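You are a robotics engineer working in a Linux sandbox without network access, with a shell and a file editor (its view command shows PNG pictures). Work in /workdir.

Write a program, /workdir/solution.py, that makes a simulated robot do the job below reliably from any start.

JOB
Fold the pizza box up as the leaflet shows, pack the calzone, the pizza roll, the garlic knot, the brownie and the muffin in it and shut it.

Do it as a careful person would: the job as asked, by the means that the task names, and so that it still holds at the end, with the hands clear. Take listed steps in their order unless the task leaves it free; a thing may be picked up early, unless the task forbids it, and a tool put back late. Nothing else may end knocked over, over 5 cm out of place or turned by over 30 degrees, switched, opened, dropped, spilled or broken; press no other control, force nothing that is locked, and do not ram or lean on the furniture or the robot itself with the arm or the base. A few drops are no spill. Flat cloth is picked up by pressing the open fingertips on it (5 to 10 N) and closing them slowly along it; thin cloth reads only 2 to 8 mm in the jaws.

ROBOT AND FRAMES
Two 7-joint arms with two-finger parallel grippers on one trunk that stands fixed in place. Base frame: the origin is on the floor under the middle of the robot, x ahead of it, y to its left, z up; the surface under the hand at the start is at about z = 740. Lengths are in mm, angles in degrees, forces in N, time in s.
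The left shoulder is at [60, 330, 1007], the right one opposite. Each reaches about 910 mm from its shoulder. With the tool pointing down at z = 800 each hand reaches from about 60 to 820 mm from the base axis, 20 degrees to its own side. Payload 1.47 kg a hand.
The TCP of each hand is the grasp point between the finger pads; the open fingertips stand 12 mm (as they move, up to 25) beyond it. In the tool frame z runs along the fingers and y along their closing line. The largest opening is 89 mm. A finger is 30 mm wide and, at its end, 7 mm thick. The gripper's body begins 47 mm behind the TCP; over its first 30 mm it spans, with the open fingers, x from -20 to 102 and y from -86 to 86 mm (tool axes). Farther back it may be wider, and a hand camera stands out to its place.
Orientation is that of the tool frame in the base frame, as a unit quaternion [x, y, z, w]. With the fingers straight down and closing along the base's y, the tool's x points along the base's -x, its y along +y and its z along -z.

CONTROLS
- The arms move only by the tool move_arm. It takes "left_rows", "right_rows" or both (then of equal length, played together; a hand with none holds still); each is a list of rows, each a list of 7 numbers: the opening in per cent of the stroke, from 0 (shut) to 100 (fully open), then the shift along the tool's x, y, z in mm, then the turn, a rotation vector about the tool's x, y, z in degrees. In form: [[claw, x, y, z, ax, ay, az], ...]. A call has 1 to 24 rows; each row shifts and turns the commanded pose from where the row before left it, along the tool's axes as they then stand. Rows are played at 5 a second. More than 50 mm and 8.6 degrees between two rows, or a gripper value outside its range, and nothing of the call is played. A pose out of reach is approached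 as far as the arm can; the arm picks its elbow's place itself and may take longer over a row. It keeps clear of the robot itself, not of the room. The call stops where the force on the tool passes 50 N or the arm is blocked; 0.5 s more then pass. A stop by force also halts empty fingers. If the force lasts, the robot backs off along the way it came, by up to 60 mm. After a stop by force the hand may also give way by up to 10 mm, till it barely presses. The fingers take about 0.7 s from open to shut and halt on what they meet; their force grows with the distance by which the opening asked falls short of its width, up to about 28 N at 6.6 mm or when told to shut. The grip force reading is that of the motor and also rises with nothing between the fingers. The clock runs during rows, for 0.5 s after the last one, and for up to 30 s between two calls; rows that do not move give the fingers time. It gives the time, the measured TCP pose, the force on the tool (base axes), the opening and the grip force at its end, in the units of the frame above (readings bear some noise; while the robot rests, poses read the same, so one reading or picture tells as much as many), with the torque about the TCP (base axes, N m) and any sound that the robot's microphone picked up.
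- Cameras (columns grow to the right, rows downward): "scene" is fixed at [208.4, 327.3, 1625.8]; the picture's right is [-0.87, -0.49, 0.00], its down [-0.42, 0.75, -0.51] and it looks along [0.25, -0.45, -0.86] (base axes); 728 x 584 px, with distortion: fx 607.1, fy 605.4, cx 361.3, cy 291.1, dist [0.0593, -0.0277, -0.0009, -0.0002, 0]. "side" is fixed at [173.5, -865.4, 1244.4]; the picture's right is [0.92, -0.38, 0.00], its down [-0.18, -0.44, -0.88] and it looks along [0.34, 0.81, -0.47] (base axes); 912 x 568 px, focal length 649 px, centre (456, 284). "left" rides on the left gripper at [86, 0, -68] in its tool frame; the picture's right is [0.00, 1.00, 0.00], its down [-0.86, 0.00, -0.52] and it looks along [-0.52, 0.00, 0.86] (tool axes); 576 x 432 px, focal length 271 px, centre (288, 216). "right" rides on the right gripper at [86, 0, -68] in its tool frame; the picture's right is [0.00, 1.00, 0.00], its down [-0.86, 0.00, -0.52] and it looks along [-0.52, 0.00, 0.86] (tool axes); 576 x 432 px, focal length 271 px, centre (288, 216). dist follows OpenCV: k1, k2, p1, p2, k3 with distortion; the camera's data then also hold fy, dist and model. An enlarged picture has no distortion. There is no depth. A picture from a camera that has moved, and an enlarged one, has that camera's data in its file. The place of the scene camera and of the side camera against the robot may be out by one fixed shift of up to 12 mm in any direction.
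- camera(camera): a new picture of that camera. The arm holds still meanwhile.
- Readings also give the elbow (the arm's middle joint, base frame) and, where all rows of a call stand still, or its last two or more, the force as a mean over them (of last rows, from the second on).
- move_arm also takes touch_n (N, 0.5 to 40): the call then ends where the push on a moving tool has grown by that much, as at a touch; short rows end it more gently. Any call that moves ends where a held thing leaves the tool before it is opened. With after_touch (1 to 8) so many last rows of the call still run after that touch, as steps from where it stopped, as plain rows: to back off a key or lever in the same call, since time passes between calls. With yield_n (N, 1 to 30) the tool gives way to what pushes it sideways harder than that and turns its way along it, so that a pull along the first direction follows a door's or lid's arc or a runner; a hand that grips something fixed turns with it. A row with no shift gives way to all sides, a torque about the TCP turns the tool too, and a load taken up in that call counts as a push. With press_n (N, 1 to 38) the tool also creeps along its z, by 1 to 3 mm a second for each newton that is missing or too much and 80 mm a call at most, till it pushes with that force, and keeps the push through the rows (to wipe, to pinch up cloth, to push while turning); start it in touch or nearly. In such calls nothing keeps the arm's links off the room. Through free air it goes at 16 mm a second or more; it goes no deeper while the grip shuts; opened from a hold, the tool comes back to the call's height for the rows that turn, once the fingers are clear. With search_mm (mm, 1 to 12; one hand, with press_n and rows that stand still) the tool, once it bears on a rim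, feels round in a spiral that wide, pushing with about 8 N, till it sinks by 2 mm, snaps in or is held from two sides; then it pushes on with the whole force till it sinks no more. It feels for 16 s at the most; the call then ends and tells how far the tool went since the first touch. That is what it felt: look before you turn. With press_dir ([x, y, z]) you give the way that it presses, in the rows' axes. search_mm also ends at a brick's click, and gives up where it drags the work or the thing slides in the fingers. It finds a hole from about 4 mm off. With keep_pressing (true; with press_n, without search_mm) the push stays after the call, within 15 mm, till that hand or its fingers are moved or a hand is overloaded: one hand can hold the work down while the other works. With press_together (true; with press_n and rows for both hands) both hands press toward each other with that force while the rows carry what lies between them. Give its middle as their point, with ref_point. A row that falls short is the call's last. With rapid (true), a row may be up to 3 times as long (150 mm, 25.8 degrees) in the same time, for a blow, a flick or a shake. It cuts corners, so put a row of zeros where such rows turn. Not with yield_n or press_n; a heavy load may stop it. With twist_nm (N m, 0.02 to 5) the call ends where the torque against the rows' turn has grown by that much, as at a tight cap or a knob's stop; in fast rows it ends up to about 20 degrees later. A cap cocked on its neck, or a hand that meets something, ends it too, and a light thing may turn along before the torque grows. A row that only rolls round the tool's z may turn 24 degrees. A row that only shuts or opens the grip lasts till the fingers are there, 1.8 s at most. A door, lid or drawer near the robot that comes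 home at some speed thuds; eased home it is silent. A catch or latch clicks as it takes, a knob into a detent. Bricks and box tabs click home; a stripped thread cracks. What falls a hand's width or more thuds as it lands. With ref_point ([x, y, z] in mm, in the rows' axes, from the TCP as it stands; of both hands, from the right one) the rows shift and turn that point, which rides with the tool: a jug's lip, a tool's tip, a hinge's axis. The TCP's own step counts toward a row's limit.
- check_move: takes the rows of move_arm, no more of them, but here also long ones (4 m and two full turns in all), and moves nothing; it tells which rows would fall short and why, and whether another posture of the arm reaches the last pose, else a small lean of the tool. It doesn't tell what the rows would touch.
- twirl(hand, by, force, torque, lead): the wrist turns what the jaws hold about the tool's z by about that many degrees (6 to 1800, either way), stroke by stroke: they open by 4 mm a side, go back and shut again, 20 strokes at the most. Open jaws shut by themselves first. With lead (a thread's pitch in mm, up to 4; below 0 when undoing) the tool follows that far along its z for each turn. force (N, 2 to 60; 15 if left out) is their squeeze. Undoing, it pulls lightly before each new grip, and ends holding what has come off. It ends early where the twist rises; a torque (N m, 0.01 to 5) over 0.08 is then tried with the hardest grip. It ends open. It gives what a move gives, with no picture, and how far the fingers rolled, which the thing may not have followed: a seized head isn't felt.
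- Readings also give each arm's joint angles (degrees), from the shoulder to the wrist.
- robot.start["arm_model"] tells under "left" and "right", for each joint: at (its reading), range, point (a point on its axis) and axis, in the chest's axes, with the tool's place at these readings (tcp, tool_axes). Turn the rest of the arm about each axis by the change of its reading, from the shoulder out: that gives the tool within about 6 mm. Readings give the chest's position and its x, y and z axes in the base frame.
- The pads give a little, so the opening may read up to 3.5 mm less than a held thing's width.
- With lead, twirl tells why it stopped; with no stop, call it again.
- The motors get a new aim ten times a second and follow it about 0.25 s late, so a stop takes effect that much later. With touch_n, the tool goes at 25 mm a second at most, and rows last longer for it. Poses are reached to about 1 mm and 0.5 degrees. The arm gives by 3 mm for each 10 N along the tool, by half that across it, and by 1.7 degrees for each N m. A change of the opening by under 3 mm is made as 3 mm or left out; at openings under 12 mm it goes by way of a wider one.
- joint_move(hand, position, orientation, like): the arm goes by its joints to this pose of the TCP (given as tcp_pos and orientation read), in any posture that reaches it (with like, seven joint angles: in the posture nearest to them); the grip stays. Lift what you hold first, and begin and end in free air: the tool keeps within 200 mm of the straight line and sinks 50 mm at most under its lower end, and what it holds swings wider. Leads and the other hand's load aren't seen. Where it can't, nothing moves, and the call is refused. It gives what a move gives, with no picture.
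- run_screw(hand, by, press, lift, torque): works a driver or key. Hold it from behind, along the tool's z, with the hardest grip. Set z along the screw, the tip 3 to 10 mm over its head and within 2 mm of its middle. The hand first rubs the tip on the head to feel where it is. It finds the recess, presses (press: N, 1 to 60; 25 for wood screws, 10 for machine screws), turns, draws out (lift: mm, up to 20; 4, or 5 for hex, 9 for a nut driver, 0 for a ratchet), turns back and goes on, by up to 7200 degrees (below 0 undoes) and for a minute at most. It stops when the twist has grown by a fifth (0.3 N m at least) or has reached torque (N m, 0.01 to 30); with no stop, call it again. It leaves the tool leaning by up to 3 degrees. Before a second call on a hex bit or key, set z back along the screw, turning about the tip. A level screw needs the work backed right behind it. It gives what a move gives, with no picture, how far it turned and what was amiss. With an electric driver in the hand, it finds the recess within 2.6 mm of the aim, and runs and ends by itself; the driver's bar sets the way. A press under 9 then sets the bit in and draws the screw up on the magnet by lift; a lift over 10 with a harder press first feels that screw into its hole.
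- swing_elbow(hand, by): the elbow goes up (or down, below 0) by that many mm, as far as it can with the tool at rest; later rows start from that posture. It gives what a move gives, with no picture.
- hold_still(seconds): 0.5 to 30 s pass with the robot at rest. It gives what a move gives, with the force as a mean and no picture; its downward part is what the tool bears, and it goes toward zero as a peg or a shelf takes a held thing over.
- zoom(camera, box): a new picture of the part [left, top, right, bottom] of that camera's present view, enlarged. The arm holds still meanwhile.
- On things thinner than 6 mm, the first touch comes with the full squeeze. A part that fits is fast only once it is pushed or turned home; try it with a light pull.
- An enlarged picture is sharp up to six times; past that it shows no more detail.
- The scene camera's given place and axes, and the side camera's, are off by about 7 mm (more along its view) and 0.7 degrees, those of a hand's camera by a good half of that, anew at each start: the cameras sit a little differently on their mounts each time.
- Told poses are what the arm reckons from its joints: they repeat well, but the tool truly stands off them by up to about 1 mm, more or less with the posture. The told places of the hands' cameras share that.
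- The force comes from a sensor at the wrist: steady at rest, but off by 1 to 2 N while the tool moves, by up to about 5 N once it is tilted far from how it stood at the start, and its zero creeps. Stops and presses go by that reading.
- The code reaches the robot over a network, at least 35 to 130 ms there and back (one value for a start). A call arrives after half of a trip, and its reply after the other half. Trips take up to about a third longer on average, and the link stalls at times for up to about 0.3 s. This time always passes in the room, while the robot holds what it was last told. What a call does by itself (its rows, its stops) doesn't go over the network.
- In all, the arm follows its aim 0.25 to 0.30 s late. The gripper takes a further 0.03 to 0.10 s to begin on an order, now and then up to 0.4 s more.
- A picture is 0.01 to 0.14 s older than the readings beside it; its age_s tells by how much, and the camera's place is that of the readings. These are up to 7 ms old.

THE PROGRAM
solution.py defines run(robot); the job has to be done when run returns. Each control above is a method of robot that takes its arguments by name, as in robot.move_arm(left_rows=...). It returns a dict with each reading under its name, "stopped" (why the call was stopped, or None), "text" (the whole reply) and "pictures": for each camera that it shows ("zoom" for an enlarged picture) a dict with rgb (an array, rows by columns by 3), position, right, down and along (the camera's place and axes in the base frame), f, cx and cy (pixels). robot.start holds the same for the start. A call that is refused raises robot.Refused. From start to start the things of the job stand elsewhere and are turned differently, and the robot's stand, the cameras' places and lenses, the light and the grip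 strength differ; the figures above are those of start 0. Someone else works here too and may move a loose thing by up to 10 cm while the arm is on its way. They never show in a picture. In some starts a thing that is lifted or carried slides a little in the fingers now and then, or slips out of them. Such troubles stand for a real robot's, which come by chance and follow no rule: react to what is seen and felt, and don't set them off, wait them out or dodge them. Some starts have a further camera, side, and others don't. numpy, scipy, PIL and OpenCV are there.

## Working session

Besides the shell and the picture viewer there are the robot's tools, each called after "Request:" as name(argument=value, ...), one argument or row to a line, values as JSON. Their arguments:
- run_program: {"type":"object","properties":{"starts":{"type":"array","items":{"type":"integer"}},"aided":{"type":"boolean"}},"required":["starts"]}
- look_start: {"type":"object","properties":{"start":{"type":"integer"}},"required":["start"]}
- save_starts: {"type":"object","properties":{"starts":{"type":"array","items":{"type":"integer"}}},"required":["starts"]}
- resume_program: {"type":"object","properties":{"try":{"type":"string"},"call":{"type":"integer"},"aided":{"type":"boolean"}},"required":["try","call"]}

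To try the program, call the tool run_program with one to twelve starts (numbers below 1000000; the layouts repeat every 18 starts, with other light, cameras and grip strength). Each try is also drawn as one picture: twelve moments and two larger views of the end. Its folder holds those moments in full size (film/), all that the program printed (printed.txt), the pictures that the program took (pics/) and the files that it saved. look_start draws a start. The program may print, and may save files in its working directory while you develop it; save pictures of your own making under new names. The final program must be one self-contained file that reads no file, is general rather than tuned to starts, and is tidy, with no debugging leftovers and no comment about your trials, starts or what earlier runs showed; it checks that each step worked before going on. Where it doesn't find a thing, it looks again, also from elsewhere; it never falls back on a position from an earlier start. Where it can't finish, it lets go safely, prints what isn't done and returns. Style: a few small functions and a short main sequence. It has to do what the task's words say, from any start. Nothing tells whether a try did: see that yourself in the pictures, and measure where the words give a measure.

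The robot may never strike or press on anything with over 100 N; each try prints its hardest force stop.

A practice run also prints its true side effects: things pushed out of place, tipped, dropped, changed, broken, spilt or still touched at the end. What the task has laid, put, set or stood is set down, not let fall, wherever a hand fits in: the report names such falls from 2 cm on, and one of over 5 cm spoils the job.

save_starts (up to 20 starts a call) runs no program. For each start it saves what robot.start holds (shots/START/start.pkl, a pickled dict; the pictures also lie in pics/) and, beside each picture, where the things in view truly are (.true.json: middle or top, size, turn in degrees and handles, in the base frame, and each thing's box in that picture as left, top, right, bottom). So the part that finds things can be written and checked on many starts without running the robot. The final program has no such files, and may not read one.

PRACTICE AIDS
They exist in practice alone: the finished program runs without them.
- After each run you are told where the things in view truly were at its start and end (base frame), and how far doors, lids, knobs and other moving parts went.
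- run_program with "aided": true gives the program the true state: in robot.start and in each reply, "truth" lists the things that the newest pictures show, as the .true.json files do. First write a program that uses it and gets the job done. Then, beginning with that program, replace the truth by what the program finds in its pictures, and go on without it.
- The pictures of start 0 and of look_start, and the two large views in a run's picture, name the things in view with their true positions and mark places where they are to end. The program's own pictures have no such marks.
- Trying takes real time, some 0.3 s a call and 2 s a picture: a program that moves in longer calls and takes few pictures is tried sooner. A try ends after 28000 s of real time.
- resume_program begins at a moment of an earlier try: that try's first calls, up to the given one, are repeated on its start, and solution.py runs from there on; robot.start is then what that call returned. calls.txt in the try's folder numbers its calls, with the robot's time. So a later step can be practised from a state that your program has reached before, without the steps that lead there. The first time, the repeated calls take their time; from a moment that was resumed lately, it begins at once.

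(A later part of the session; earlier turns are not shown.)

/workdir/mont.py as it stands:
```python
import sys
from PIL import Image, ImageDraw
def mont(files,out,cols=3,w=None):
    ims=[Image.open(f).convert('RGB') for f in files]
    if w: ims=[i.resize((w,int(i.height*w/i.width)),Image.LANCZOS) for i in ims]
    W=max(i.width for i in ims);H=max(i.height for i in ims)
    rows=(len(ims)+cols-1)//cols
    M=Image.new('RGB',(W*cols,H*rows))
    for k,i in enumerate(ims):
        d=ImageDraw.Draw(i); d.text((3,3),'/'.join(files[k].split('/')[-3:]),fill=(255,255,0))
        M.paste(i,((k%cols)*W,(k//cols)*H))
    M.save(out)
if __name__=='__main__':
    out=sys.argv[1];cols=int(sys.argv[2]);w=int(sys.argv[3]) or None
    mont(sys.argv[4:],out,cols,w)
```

```bash
cd /workdir && for s in 8 4; do sed 's/ Rel.*//' runs/047_start$s/log.txt | grep -v '^        '; done; echo; sed 's/ Rel.*//' runs/047_start13/log.txt | grep -v '^        ' | tail -n +14
```

```text
== ready call 0 t 0.0
    after ([516.0, -141.0, 741.0], 166.0, 0) 
== raise_far_wall call 4 t 6.3
arc0 r32.2 p [102.5  -1.9  25.5] e [ 5.9 -1.9  1.2] F [10.5  0.  -0.4] w 54.8 O [-5.8  0.8 10.7]
arc8 r29.5 p [100.5  -3.   29.8] e [ 6.9 -3.   0.4] F [12.3  0.4 -1.4] w 55.2 O [-8.2  1.4 11.6]
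arc16 r27.5 p [98.5 -3.3 34.7] e [ 7.6 -3.3  0.8] F [14.8 -0.4 -1.6] w 55.6 O [-9.9  1.8 12.5]
arc24 r26.5 p [96.9 -3.4 39.1] e [ 8.3 -3.4  1.5] F [15.5 -0.6 -1.1] w 56.0 O [-11.2   1.8  12.7]
arc32 r25.1 p [94.1 -3.  42.8] e [ 8.4 -3.   2.7] F [14.7 -1.3  0.9] w 56.0 O [-10.7   1.8  12.6]
arc p [91.4 -3.  46.7] e [ 9.9 -3.   4.4] F [15.7 -0.5  3.4] w 56.0 O [-10.5   1.7  12.6]
pried p [112.9   0.3  42.6] e [0.2 0.3 0.1] F [-0.   0.1  0.2] w 52.8 O [-4.6 -0.4  9.8]
over p [52.4 -0.2 49.3] e [ 4.5 -0.2  2.9] F [7.1 0.1 2.3] w 32.4 O [-7.3  0.2 10.6]
grip p [89.   0.2 32.1] e [-0.   0.2  0. ] F [-0.8  0.5  0.1] w 2.8 O [-2.  -1.   8.9]
    after ([435.0, -161.0, 741.0], 174.0, 0) ls=86
== raise_near_wall call 27 t 47.0
arc0 r32.2 p [-103.6   -2.3   27.8] e [-7.  -2.3  2.2] F [-12.7   3.4   9. ] w 53.6 O [6.8 0.4 9.3]
arc8 r30.8 p [-101.9   -1.9   28.6] e [-6.9 -1.9 -2.3] F [-11.    0.4   0.9] w 52.0 O [8.5 1.1 8.8]
arc16 r28.3 p [-100.4   -0.9   30.1] e [-8.8 -0.9 -5.3] F [-11.4  -0.6  -3.4] w 51.6 O [10.4  1.9  7.9]
arc24 r25.0 p [-97.5  -1.1  31.6] e [-10.3  -1.1  -6.7] F [-14.4  -0.4  -4.8] w 50.8 O [13.7  1.5  7.4]
arc32 r22.2 p [-96.   -1.4  32.3] e [-12.8  -1.4  -7.5] F [-17.1  -0.8  -5.2] w 50.4 O [16.3  1.   7.6]
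arc p [-93.9  -1.7  32.5] e [-15.1  -1.7  -8.6] F [-19.7  -0.5  -5.4] w 50.0 O [18.7  0.9  7.4]
pried p [-112.7    0.3   44.5] e [0.  0.3 0.7] F [-0.1  0.1  0.1] w 53.6 O [ 1.4 -2.4 11.1]
grip p [88.2  0.3 31.1] e [-0.8  0.3 -0.3] F [-0.1  0.1  0.3] w 2.8 O [-0.3 -0.   0.1]
over p [-48.   -0.3  47.2] e [-0.1 -0.3 -0.5] F [-0.2  0.2  0.3] w 31.2 O [-0.   0.2  0.1]
FAILED the near wall did not come up
== ready call 0 t 0.0
    after ([351.0, -175.0, 741.0], -179.0, 0) 
== raise_far_wall call 4 t 5.7
arc0 r32.2 p [101.7  -1.3  25.3] e [ 5.1 -1.3  0.8] F [ 9.8 -1.6  0.7] w 54.8 O [-6.1  1.   9. ]
arc8 r29.2 p [98.7 -1.7 29.8] e [ 5.4 -1.7  0.2] F [11.5 -1.6 -1.6] w 55.2 O [-8.7  1.3  9.4]
arc16 r26.7 p [96.7 -2.3 34.8] e [ 6.6 -2.3  0.9] F [13.6 -1.5 -2. ] w 55.2 O [-10.5   1.2   9.9]
arc24 r24.8 p [94.2 -2.2 37.7] e [ 7.1 -2.2  0.6] F [15.1 -1.5 -1.4] w 55.5 O [-11.4   1.5  10.3]
arc32 r23.2 p [92.1 -1.8 41.1] e [ 8.  -1.8  1.8] F [15.6 -1.3  0.4] w 56.0 O [-12.1   1.2  10.1]
arc p [89.7 -1.9 45.1] e [ 9.3 -1.9  3.7] F [16.3 -2.2  2.6] w 56.5 O [-12.1   1.3  10.1]
pried p [113.1   0.3  42.9] e [0.4 0.3 0.2] F [0.2 0.1 0. ] w 53.2 O [-2.3  0.   8.1]
over p [51.3  0.6 48.9] e [3.4 0.6 2.3] F [5.8 0.5 2.7] w 32.0 O [-9.9  0.6  9. ]
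grip p [88.5  0.6 32.6] e [-0.5  0.6  0.3] F [-1.1  0.7  0.3] w 3.2 O [-1.5 -1.7  6.4]
    after ([430.0, -158.0, 741.0], 175.0, 0) ls=90
== raise_near_wall call 27 t 43.5
arc0 r32.2 p [-105.4   -0.6   25. ] e [-8.9 -0.6  0.7] F [-14.2   2.5   5.7] w 54.5 O [ 7.8 -0.   7.6]
arc8 r31.7 p [-104.6    0.1   25.5] e [-8.8  0.1 -4.2] F [-11.5  -0.4  -2.2] w 53.5 O [8.7 0.2 7.6]
arc16 r29.2 p [-102.6    0.7   28.6] e [-10.2   0.7  -5.7] F [-13.7  -0.2  -3.2] w 53.2 O [11.  -0.   8.5]
arc24 r27.2 p [-101.1    0.6   31.7] e [-11.9   0.6  -6.2] F [-15.3   0.4  -3.8] w 52.8 O [12.3 -0.6  9.3]
arc32 r25.1 p [-99.    0.8  33.1] e [-13.4   0.8  -7. ] F [-17.7   0.5  -4. ] w 52.8 O [15.8 -0.   8.8]
arc p [-94.8  -0.8  36.8] e [-13.3  -0.8  -5.4] F [-17.8   1.1  -1. ] w 55.5 O [15.7 -0.2  6.2]
pried p [-112.7   -0.3   43.2] e [-0.  -0.3  0.7] F [-0.6 -0.2  0.3] w 53.5 O [ 4.3 -1.5 10. ]
grip p [88.7 -1.2 30.9] e [-0.3 -1.2 -0.5] F [ 0.2 -0.2 -0.1] w 2.8 O [-0.2 -0.3  0.3]
over p [-48.5  -0.   47.2] e [-0.5 -0.   0.8] F [-0.7 -0.3  0.2] w 31.2 O [ 0.1  0.1 -0.3]
FAILED the near wall did not come up

== raise_near_wall call 27 t 46.2
arc0 r32.2 p [-106.5   -1.5   24.5] e [-9.9 -1.5  0.4] F [-14.5   3.    5.2] w 53.6 O [ 7.7 -1.1  8.1]
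arc8 r31.9 p [-105.3   -0.4   25.5] e [-9.3 -0.4 -4. ] F [-10.9   0.4  -2.5] w 52.8 O [ 8.4 -0.4  8.3]
arc16 r29.0 p [-102.9   -0.5   28.4] e [-10.6  -0.5  -5.7] F [-13.1   0.6  -3.9] w 52.4 O [10.5 -0.9  9.3]
arc24 r26.6 p [-100.9   -0.4   31.3] e [-12.3  -0.4  -6.1] F [-14.9   0.9  -4.4] w 52.4 O [13.5 -0.4  8.8]
arc32 r24.1 p [-99.3  -0.9  31.8] e [-14.5  -0.9  -7.6] F [-18.8   0.8  -4.5] w 52.8 O [16.7 -0.3  8.4]
arc p [-94.5  -1.6  37.6] e [-13.4  -1.6  -4. ] F [-16.8   0.9  -0.6] w 55.6 O [16.3 -0.6  5.7]
pried p [-113.2   -0.3   42.9] e [-0.5 -0.3  0.6] F [ 0.2 -0.3 -0.1] w 52.8 O [ 3.8 -1.   9.9]
grip p [88.8  0.4 31.8] e [-0.2  0.4  0.4] F [-0.2 -0.2  0.5] w 2.8 O [-0.1 -0.4 -0.1]
over p [-51.   -0.9  50.6] e [-3.1 -0.9  4.4] F [-6.7  3.2  8.7] w 32.8 O [ 3.9 -1.   0.2]
    after ([428.0, -158.0, 741.0], 175.0, 0) ls=90 rs=82
== fold_back_ears call 49 t 82.2
hold p [-0.2 58.  18. ] e [ 1.1 -1.1  3.4] F [ 0.  -0.4  4.5] w 88.8 O [-0.   0.2  0.5]
ear p [ 83.8 -71.   35.3] e [ 0.   0.  -0.7] F [ 0.6 -1.   0.3] w 19.6 O [-0.2 -0.5  4.8]
eared p [  85.1 -116.8   89.8] e [ 0.7  0.2 -0.2] F [ 0.  -0.1  0.3] w 48.9 O [ 0.1 -0.6  4.7]
ear p [-84.  -71.8  35.6] e [-0.2 -0.8 -0.4] F [-0.7 -0.9  0.4] w 19.6 O [-0.5 -0.   6.2]
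eared p [ -84.3 -117.9   90.2] e [ 0.  -0.9  0.2] F [-0.1 -0.1  0.2] w 48.4 O [-0.3  0.1  6.5]
    after ([428.0, -157.0, 741.0], 175.0, 0) rbe=81 rs=81 ls=78
== fold_front_ears call 65 t 108.4
hold p [ -0.6 -48.7  18.2] e [2.5 1.1 5.9] F [-0.8  0.1 14.7] w 89.2 O [ 0.1 -1.1 -0.1]
ear p [84.4 71.6 36.1] e [0.6 0.6 0.1] F [ 1.   0.5 -1. ] w 19.6 O [-1.1  0.  14.8]
eared p [ 84.4 117.3  90.5] e [0.  0.3 0.5] F [ 0.1 -0.5 -0.3] w 49.1 O [-1.2 -0.  15. ]
ear p [-83.9  71.2  36.4] e [-0.2  0.2  0.4] F [-0.2  0.5 -0.2] w 20.0 O [-1.   0.1 14.6]
eared p [-84.1 117.   90.5] e [0.3 0.  0.5] F [ 0.1 -0.5 -0.6] w 48.9 O [-1.   0.  14.6]
    after ([429.0, -157.0, 741.0], 175.0, 0) rfe=81 rbe=81 lbe=81 rs=81 ls=78
== raise_front_wall call 81 t 138.3
arc0 r80.8 p [  0.7 158.6  23.9] e [ 0.7  8.4 -0.5] F [-1.3 11.   3.5] w 54.0 O [-2.4 -0.9 21.1]
arc8 r79.0 p [  1.3 156.   33.4] e [ 1.3  8.4 -3. ] F [ 0.2 10.2  0.4] w 54.0 O [-2.2 -3.5 21.8]
arc16 r76.5 p [  1.5 151.8  46.2] e [ 1.5  8.8 -1.3] F [-0.6 10.9  1.5] w 54.0 O [-2.1 -4.3 21.9]
arc24 r74.3 p [  1.6 145.7  56.4] e [ 1.6  8.4 -0.7] F [-0.4 11.1  3.7] w 54.5 O [-1.9 -4.9 21.9]
arc32 r72.3 p [  1.5 135.3  65.4] e [1.5 4.6 0.2] F [0.8 5.6 2.7] w 53.2 O [-2.2 -4.9 22. ]
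arc p [  0.1 121.3  72.4] e [ 0.1  1.  -0.3] F [ 0.3 -0.7 -0.7] w 51.9 O [-2.  -4.8 21.9]
pried p [  0.5 167.8  60.5] e [ 0.5  2.1 -1.3] F [ 0.6 -0.6 -0.4] w 51.9 O [-2.2 -4.8 22.1]
under p [  0.5 135.8  17.9] e [ 0.5  0.6 -0.6] F [ 0.4 -0.6 -0.3] w 88.8 O [-2.1 -4.1 21.8]
up p [ 0.1 85.  92.5] e [0.1 1.8 0.1] F [-1.   1.9  1.1] w 44.8 O [-2.  -4.1 21.6]
grip p [  0.1 111.6  90.2] e [0.1 2.6 0.1] F [-1.   3.6  2.3] w 4.8 O [-1.9 -4.1 21.4]
bent p [  0.5 129.9  64.6] e [ 0.5 -2.4  4.6] F [-2.2 -1.2  7.1] w 3.2 O [-1.5 -3.9 21.2]
    after ([430.0, -160.0, 741.0], 175.0, 0) iw=2 wt=49 fw=11 rbe=81 lbe=81 rfe=81 lfe=81 rs=81
== roll_front_wall call 100 t 178.2
pinch p [ 2.3 66.2 63.8] e [  2.3 -23.8  25.7] F [ -0.7 -23.2  28.7] w 0.4 O [ 0.4  3.2 17.7]
STOPPED stopped in row 3 (left hand): the arm was blocked; the commanded pose is now the measured one
FAILED the left hand was stopped: stopped in row 3 (left hand): the arm was blocked; the commanded pose is now the measured one
```

```bash
cd /workdir; ls; cat mk.py; cat zm.sh
```

```text
grip.py
k1.py
kin.py
mk.py
mont.py
old
pics
runs
shots
solution.py
src
src_045
start0
t.py
tools.py
v
zm.sh
#!/usr/bin/env python3
"""mk.py step1,step2 [run-number state-name] [--nopics]: builds a dev solution.py"""
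import sys,glob,json
a=[x for x in sys.argv[1:] if not x.startswith('--')]
steps=a[0].split(','); st=None
if len(a)>1:
    d=glob.glob('runs/%03d_*'%int(a[1]))[0]; name=a[2] if len(a)>2 else steps[0]
    st=json.load(open(glob.glob(d+'/**/state_%s.json'%name,recursive=True)[0])); print('resume',d[5:],st['n'])
s=''.join(open(f).read() for f in sorted(glob.glob('src/[a-z]_*.py')) if 'main' not in f)
open('solution.py','w').write(s+'STEPS=%r\nSTATE=%r\nPICS=%r\n'%(steps,st,'--nopics' not in sys.argv))
#!/bin/bash
# montage of zooms of last run: zm.sh cols width [first last] [run]
d=${5:-$(ls -d runs/*|tail -1)}
fs=($(ls $d/pics/*zoom.png)); n=${#fs[@]}; a=${3:-0}; b=${4:-$n}
python3 mont.py v/a.png $1 $2 ${fs[@]:$a:$((b-a))}
```

```bash
cd /workdir; cat src/a_rig.py src/c_fold.py
```

```text
"""Folds a pizza box from its flat blank, packs five pieces of food and shuts the lid."""
import re

import cv2
import numpy as np
from scipy import ndimage, optimize
from scipy.spatial.transform import Rotation

X, Y, Z = np.eye(3)
DOWN = np.diag([-1.0, 1.0, -1.0])
HANDS = ("left", "right")
SHOULDER = {"left": np.array([60.0, 330.0]), "right": np.array([60.0, -330.0])}
MID_YAW = {"left": 130, "right": -120}
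MM_PER_CLAW = 0.887
TABLE = 740.0


class Failed(Exception):
    """A step could not be done."""


# ---------------------------------------------------------------- arms

def rot(axis, degrees):
    return Rotation.from_rotvec(np.asarray(axis, float) * degrees, degrees=True).as_matrix()


def cos_sin(degrees):
    return np.cos(np.radians(degrees)), np.sin(np.radians(degrees))


def join(angles):
    """Tool axes from [swing about x, swing about y, yaw], all zero when pointing down."""
    return rot([angles[0], angles[1], 0], 1) @ rot(Z, angles[2]) @ DOWN


def split(axes, near_yaw):
    """The inverse of join, with the yaw nearest to near_yaw."""
    normal = np.cross(-Z, axes[:, 2])
    size = np.linalg.norm(normal)
    swing = normal / max(size, 1e-12) * np.degrees(np.arctan2(size, -axes[2, 2]))
    flat = rot(swing, -1) @ axes @ DOWN
    yaw = np.degrees(np.arctan2(flat[1, 0], flat[0, 0]))
    return np.r_[swing[:2], (yaw - near_yaw + 180) % 360 - 180 + near_yaw]


def tip_pose(point, axes, claw, finger=0):
    """Pose that puts the fingertips' middle (finger 0) or one pad's end (finger +-1, along tool y) at point."""
    beyond = np.interp(claw, [0, 12, 25, 50, 75, 100], [24.4, 25.1, 25.0, 23.5, 19.5, 12.2])
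    return np.asarray(point) - axes @ [0, finger * claw * MM_PER_CLAW / 2, beyond], axes, claw


class Arms:
    """Moves the hands through poses (position, axes, claw) given in the base frame."""

    def __init__(self, robot):
        self.robot = robot
        self.now = dict(robot.start)
        self.aim = {h: (*self.pose(h), min(100.0, self.width(h) / MM_PER_CLAW)) for h in HANDS}

    def call(self, name, **arguments):
        reply = getattr(self.robot, name)(**arguments)
        self.now.update(reply)
        return reply

    def pose(self, hand):
        axes = Rotation.from_quat(self.now[hand + "_orientation"]).as_matrix()
        return np.array(self.now[hand + "_tcp_pos"], float), axes

    def force(self, hand):
        return np.array(self.now[hand + "_ft_force"], float)

    def width(self, hand):
        return self.now[hand + "_gripper_width"]

    def sync(self, hand):
        self.aim[hand] = (*self.pose(hand), self.aim[hand][2])

    def row_ends(self, ways, step, turn):
        """Cuts the ways into rows, the same number for each hand."""
        ends = {h: [self.aim[h]] for h in ways}
        for goals in zip(*ways.values()):
            legs, count = {}, 1
            for hand, (position, axes, claw) in zip(ways, goals):
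                here = ends[hand][-1]
                first, last = split(here[1], MID_YAW[hand]), split(axes, MID_YAW[hand])
                if abs(last[2] - first[2]) > 335:
                    last = split(axes, first[2])
                legs[hand] = np.r_[here[0], first, here[2]], np.r_[position, last, claw]
                change = np.abs(legs[hand][1] - legs[hand][0])
                rows = max(np.linalg.norm(change[:3]) / step, (np.hypot(*change[3:5]) + change[5]) / turn)
                count = max(count, int(np.ceil(rows - 1e-6)))
            for hand, (first, last) in legs.items():
                ends[hand] += [(s[:3], join(s[3:6]), s[6]) for s in np.linspace(first, last, count + 1)[1:]]
        return ends

    def move(self, ways, step=30, turn=8, carrying=False, **options):
        """Plays one way (a list of poses) per hand; returns why it was stopped, or None."""
        ends, begin = self.row_ends(ways, step, turn), 0
        while begin < len(ends[next(iter(ways))]) - 1:
            parts = {h: [self.aim[h], *poses[begin + 1:begin + 25]] for h, poses in ends.items()}
            rows = {h + "_rows": [row(a, b) for a, b in zip(p, p[1:])] for h, p in parts.items()}
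            stopped = self.call("move_arm", **rows, **options)["stopped"]
            self.aim.update({h: poses[-1] for h, poses in parts.items()})
            if not stopped:
                begin += 24
                continue
            at = int((re.findall(r"row (\d+)", stopped) or [1])[0])
            self.aim.update({h: (*self.pose(h), parts.get(h, [self.aim[h]] * 25)[at][2]) for h in HANDS})
            if carrying or "left the tool" not in stopped:
                return stopped
            begin += max(0, at - 2)
        return None

    def work(self, hand, *poses, step=12):
        """A move in touch with the work."""
        stopped = self.move({hand: poses}, step)
        if stopped:
            raise Failed(f"the {hand} hand was stopped: {stopped}")

    def travel(self, hand, *poses, step=40):
        """A move through free air that is checked for having arrived."""
        for _ in range(3):
            self.work(hand, *poses, step=step)
            (position, axes), goal = self.pose(hand), poses[-1]
            turn_left = np.degrees(Rotation.from_matrix(axes.T @ goal[1]).magnitude())
            if np.linalg.norm(position - goal[0]) < 3.5 and turn_left < 1.5:
                return
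            print('SHORT', hand, position - goal[0], turn_left, self.now[hand + '_joint angles'])  # DEV
            self.sync(hand)
            poses = [goal]
        raise Failed(f"the {hand} hand does not reach {np.round(goal[0])}")

    def shifted(self, hand, by=(0, 0, 0), claw=None):
        position, axes, now = self.aim[hand]
        return position + by, axes, now if claw is None else claw

    def touch(self, hand, by, newtons=2):
        """Moves by at most that much and tells whether something was touched."""
        return bool(self.move({hand: [self.shifted(hand, by)]}, step=4, touch_n=newtons))

    def jump(self, hand, position, axes):
        """Goes there by the joints, the left elbow up and the right one out, so that the arms clear each other."""
        reach = np.asarray(position)[:2] - SHOULDER[hand]
        azimuth, yaw = np.degrees(np.arctan2(reach[1], reach[0])), split(axes, MID_YAW[hand])[2]
        if hand == "left":
            like = [-azimuth, 0, 0, 110, 0, 70, yaw - azimuth - 180]
        else:
            like = [azimuth - 66, 59, 74, 118, -67, 63, azimuth - yaw - 137]
        self.call("joint_move", hand=hand, position=[float(x) for x in position],
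                  orientation=Rotation.from_matrix(axes).as_quat().tolist(),
                  like=np.clip(like, -170, 170).tolist())
        self.sync(hand)


def row(start, end):
    turn = Rotation.from_matrix(start[1].T @ end[1]).as_rotvec(degrees=True)
    return [float(x) for x in (end[2], *start[1].T @ (end[0] - start[0]), *turn)]


# ---------------------------------------------------------------- folding

HOME, HOME_YAW = np.array([430.0, -155.0]), -5
SIDE = {"left": -1, "right": 1}
OTHER = {"left": "right", "right": "left"}


class Box:
    """The box's frame: u points away from the robot, v to the front wall, z up from the table."""

    def __init__(self, centre, yaw, tilt=0):
        """With a tilt, the box is tipped up on its front edge."""
        self.yaw, self.axes = yaw, rot(Z, yaw) @ rot(X, -tilt)
        self.centre = np.array([*centre[:2], TABLE]) + (rot(Z, yaw) - self.axes) @ (95.5 * Y)

    def at(self, u, v, z):
        return self.centre + self.axes @ [u, v, z]

    def local(self, point):
        return self.axes.T @ (np.asarray(point) - self.centre)


class Edge:
    """One hand's fingertip poses at one side of the box, by distance out from the middle, up and along."""

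    def __init__(self, box, hand, out, yaw=None):
        self.box, self.hand, self.out, self.floor = box, hand, out, 0.0
        self.yaw = -90 * SIDE[hand] if yaw is None else yaw
        self.along = np.abs(np.cross(Z, out))

    def pose(self, out, z, claw, lean=0, along=0, finger=1):
        """finger is 1 for the outer pad, -1 for the inner one, 0 for their middle; lean tips the hand outward."""
        axes = rot(np.cross(Z, self.out), lean) @ join([0, 0, self.yaw])
        point = self.box.at(*(self.out * out + self.along * along + Z * (z + self.floor)))
        return tip_pose(point, self.box.axes @ axes, claw, finger * np.sign(axes[:, 1] @ self.out))

    def push(self, arms):
        """The force with which the hand pushes inward."""
        return arms.force(self.hand) @ self.box.axes @ self.out


def rise(arms, hand, height=90):
    """Takes the hand straight up until its TCP is that high over the table."""
    arms.travel(hand, arms.shifted(hand, Z * max(0, TABLE + height - arms.aim[hand][0][2])))


def hover(arms, hand, pose, height=90):
    """Goes up, across and down to the pose."""
    level = max(TABLE + height, pose[0][2])
    up = arms.shifted(hand, Z * max(0, level - arms.aim[hand][0][2]))
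    arms.travel(hand, up, (np.r_[pose[0][:2], level], *pose[1:]), pose)


def press_down(arms, hand, newtons):
    """Presses on the card under the fingertips without dragging it."""
    away = np.r_[arms.aim[hand][0][:2] - SHOULDER[hand], 0]
    arms.work(hand, arms.shifted(hand, -newtons * (Z / 2.2 + 0.2 * away / np.linalg.norm(away))), step=4)


def brace(arms, edge, out):
    """Sets the outer finger on the table against the card's edge and the inner finger on the card."""
    hover(arms, edge.hand, edge.pose(out + 4, 10, 100, 1.5))
    arms.touch(edge.hand, -16 * Z)
    arms.work(edge.hand, arms.shifted(edge.hand, edge.box.axes @ edge.out * -4))


def pry_up(arms, edge, hinge, length, newtons):
    """Bends a flat panel up by pressing a pad on its edge, so that it stays a little off the table."""
    hand, rim = edge.hand, hinge + length

    def on_arc(angle, radius):
        cos, sin = cos_sin(angle)
        return edge.pose(hinge + radius * cos, radius * sin + min(angle / 8, 2.5) - 0.5, 60, 5)

    radius, angle = length - newtons / 1.7, 0
    arms.work(hand, edge.pose(rim + 5, -0.7, 60, 5))
    arms.work(hand, on_arc(0, radius), step=3)
    for goal, step in ((8, 1), (16, 2), (24, 2), (32, 2), (42, 2)):
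        pushed = edge.push(arms)
        log(arms, 'arc%d r%.1f' % (angle, radius), edge, angle in (16, 32))  # DEV
        if angle and pushed < 2:
            break
        cos, sin = cos_sin(angle)
        axial = pushed * cos + arms.force(hand)[2] * sin
        radius -= np.clip((newtons - axial) / 1.7, -3, 3) + angle / 40
        arms.work(hand, on_arc(angle, radius), on_arc(goal, radius), step=step)
        angle = goal
    log(arms, 'arc', edge, True)  # DEV
    arms.work(hand, on_arc(angle, length + 8), edge.pose(rim + 6, 0.4 * length, 60, 8))
    log(arms, 'pried', edge, True)  # DEV


def find_floor(arms, edge, out):
    """Feels for the table with the outer fingertip."""
    edge.floor = 0.0
    hover(arms, edge.hand, edge.pose(out, 8, 60, 5))
    if not arms.touch(edge.hand, -14 * Z):
        raise Failed("the table was not felt")
    edge.floor = arms.aim[edge.hand][0][2] - edge.pose(out, 0, 60, 5)[0][2]


def fold_side(arms, edge):
    """Folds a raised side wall well past upright and holds it there until the crease has set."""
    way = [(136, 2.5, 60), (124, 3.5, 60), (117, 12, 60), (108, 19, 55), (98, 24, 45), (89, 26, 35),
           (72, 25, 35), (59, 19, 35)]
    arms.work(edge.hand, *[edge.pose(*p, 10) for p in way])
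    log(arms, 'over', edge, True)  # DEV
    folded = edge.push(arms) > 2.5
    if folded:
        arms.call("hold_still", seconds=6)
    arms.work(edge.hand, edge.pose(75, 26, 35, 10), edge.pose(105, 26, 35, 5))
    return folded


def grip_side(arms, edge):
    """Takes hold of a standing side wall that is already between the fingers or below them."""
    arms.work(edge.hand, edge.pose(91, 7, 35, finger=0), step=20)
    arms.work(edge.hand, edge.pose(89, 7, 0, finger=0))
    log(arms, 'grip', edge, True)  # DEV


def raise_far_wall(arms, box):
    stop, edge = Edge(box, "left", -X), Edge(box, "right", X)
    find_floor(arms, edge, 136)
    brace(arms, stop, 130)
    press_down(arms, "left", 14)
    pry_up(arms, edge, 89, 41, 15)
    if not fold_side(arms, edge):
        raise Failed("the far wall did not come up")
    grip_side(arms, edge)
    rise(arms, "left")
    home = Edge(Box(HOME, HOME_YAW), "right", X)
    home.floor = edge.floor
    arms.work("right", home.pose(89, 7, 0, finger=0), step=15)


def raise_near_wall(arms, box):
    stop, edge = Edge(box, "right", X), Edge(box, "left", -X)
    find_floor(arms, edge, 136)
    arms.work("right", stop.pose(94, 10, 100, 1.5))
    arms.touch("right", -16 * Z)
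    arms.work("right", arms.shifted("right", box.axes @ stop.out * -3.5))
    press_down(arms, "right", 14)
    pry_up(arms, edge, 89, 41, 15)
    arms.work("right", stop.pose(94, 10, 100, 1.5), stop.pose(91, 10, 35, finger=0))
    grip_side(arms, stop)
    if not fold_side(arms, edge):
        raise Failed("the near wall did not come up")


def fold_ear(arms, edge, end):
    """Sweeps an ear round with the inner finger and squeezes it toward its wall."""
    def inner(out, along, claw, z=11):
        return edge.pose(out, z, claw, along=end * (along + 15), finger=-1)
    hover(arms, edge.hand, inner(122, 118, 14))
    arms.work(edge.hand, inner(80, 112, 14), inner(63, 99, 14), inner(62, 99, 58), inner(62, 70, 55),
              inner(66, 58, 45), inner(74, 56, 22))
    log(arms, 'ear', edge, True)  # DEV
    arms.work(edge.hand, inner(66, 58, 45), inner(60, 70, 55), inner(60, 102, 55))
    rise(arms, edge.hand)
    log(arms, 'eared', edge, True)  # DEV


def hold_base(arms, box, hand, v, newtons):
    """Presses the base down with the open fingertips, leaning away from the other hand."""
    axes = box.axes @ rot(X, 15 * SIDE[hand]) @ join([0, 0, 90 if hand == "left" else -270])
    hover(arms, hand, tip_pose(box.at(0, v, 15), axes, 100))
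    if not arms.touch(hand, -16 * Z):
        raise Failed("the base was not felt")
    press_down(arms, hand, newtons)
    log(arms, 'hold', hand=hand, box=box)  # DEV


def step_aside(arms, box, hand):
    """Takes the hand up and to its own end of the box."""
    rise(arms, hand, 110)
    arms.travel(hand, (box.at(0, -190 * SIDE[hand], 130), *arms.aim[hand][1:]))


def fold_back_ears(arms, box):
    arms.work("right", arms.shifted("right", claw=35))
    step_aside(arms, box, "right")
    hold_base(arms, box, "left", 55, 8)
    for out in (X, -X):
        fold_ear(arms, Edge(box, "right", out), -1)


def fold_front_ears(arms, box):
    step_aside(arms, box, "left")
    hold_base(arms, box, "right", -45, 14)
    for out in (X, -X):
        fold_ear(arms, Edge(box, "left", out), 1)


def on_inner_wall(edge, front, top, inner, claw=0):
    """The grip on the inner wall when the three creases of the front stand at these angles."""
    point = np.array([94, 1.5])
    for length, angle in ((43, front), (7, front + top), (16, front + top + inner)):
        point = point + length * np.array(cos_sin(angle))
    return edge.pose(*point, claw, 90 - angle, finger=0)


def between(edge, inner, outer):
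    """The pose with the ends of the two pads at these (out, z) points."""
    span = np.subtract(outer, inner)
    lean = np.degrees(np.arctan2(-span[1], span[0]))
    return edge.pose(*inner, np.hypot(*span) / MM_PER_CLAW, lean, finger=-1)


def raise_front_wall(arms, box):
    VIEW[0] = 'left'  # DEV
    edge = Edge(box, "left", Y, 180)
    find_floor(arms, edge, 191)
    press_down(arms, "right", 17)
    pry_up(arms, edge, 94, 89, 14)
    arms.work("left", edge.pose(190, 0.5, 100, 6), edge.pose(178, 1, 100, 6))
    log(arms, 'under', edge, True)  # DEV
    way = [(176, 8, 95, 8), (171, 20, 85, 12), (157, 42, 70, 12), (135, 58, 60, 12), (100, 64, 50, 12)]
    arms.work("left", *[edge.pose(*p) for p in way], step=5)
    log(arms, 'up', edge, True)  # DEV
    arms.work("left", on_inner_wall(edge, 70, 17, 3, 30), on_inner_wall(edge, 70, 17, 3))
    log(arms, 'grip', edge, True)  # DEV
    arms.work("left", on_inner_wall(edge, 50, 35, 15), on_inner_wall(edge, 15, 55, 28))
    arms.call("hold_still", seconds=3)
    log(arms, 'bent', edge, True)  # DEV
    arms.work("left", on_inner_wall(edge, 30, 35, 10), on_inner_wall(edge, 30, 35, 10, 35))


def roll_front_wall(arms, box):
    """Backs the front wall with one finger while the other rolls the inner wall down, then presses the tabs home."""
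    VIEW[0] = 'left'  # DEV
    edge = Edge(box, "left", Y, 180)
    hover(arms, "left", between(edge, (160, 44), (190, 32)), 115)
    way = [((126, 53), (153, 32)), ((104, 58), (128, 28)), ((88, 66), (110, 31)), ((76, 69), (99, 32)),
           ((65, 59), (99, 31)), ((59, 45), (98.5, 29)), ((59, 31), (98, 24)), ((63, 19), (97.5, 17)),
           ((70, 13), (97, 13)), ((78, 12), (96.5, 12)), ((84, 13), (96, 13))]
    arms.work("left", *[between(edge, *p) for p in way], step=6)
    arms.work("left", arms.shifted("left", claw=0))
    log(arms, 'pinch', edge, True)  # DEV
    arms.work("left", arms.shifted("left", -9 * Z), step=3)
    log(arms, 'down', edge, True)  # DEV
    arms.work("left", edge.pose(91, 13, 0, finger=0), edge.pose(91, 13, 30, finger=0))
    hover(arms, "left", edge.pose(87, 52, 0, finger=0), 80)
    arms.work("left", edge.pose(87, 34, 0, finger=0), step=3)
    log(arms, 'seat', edge, True)  # DEV
    rise(arms, "left", 80)
```

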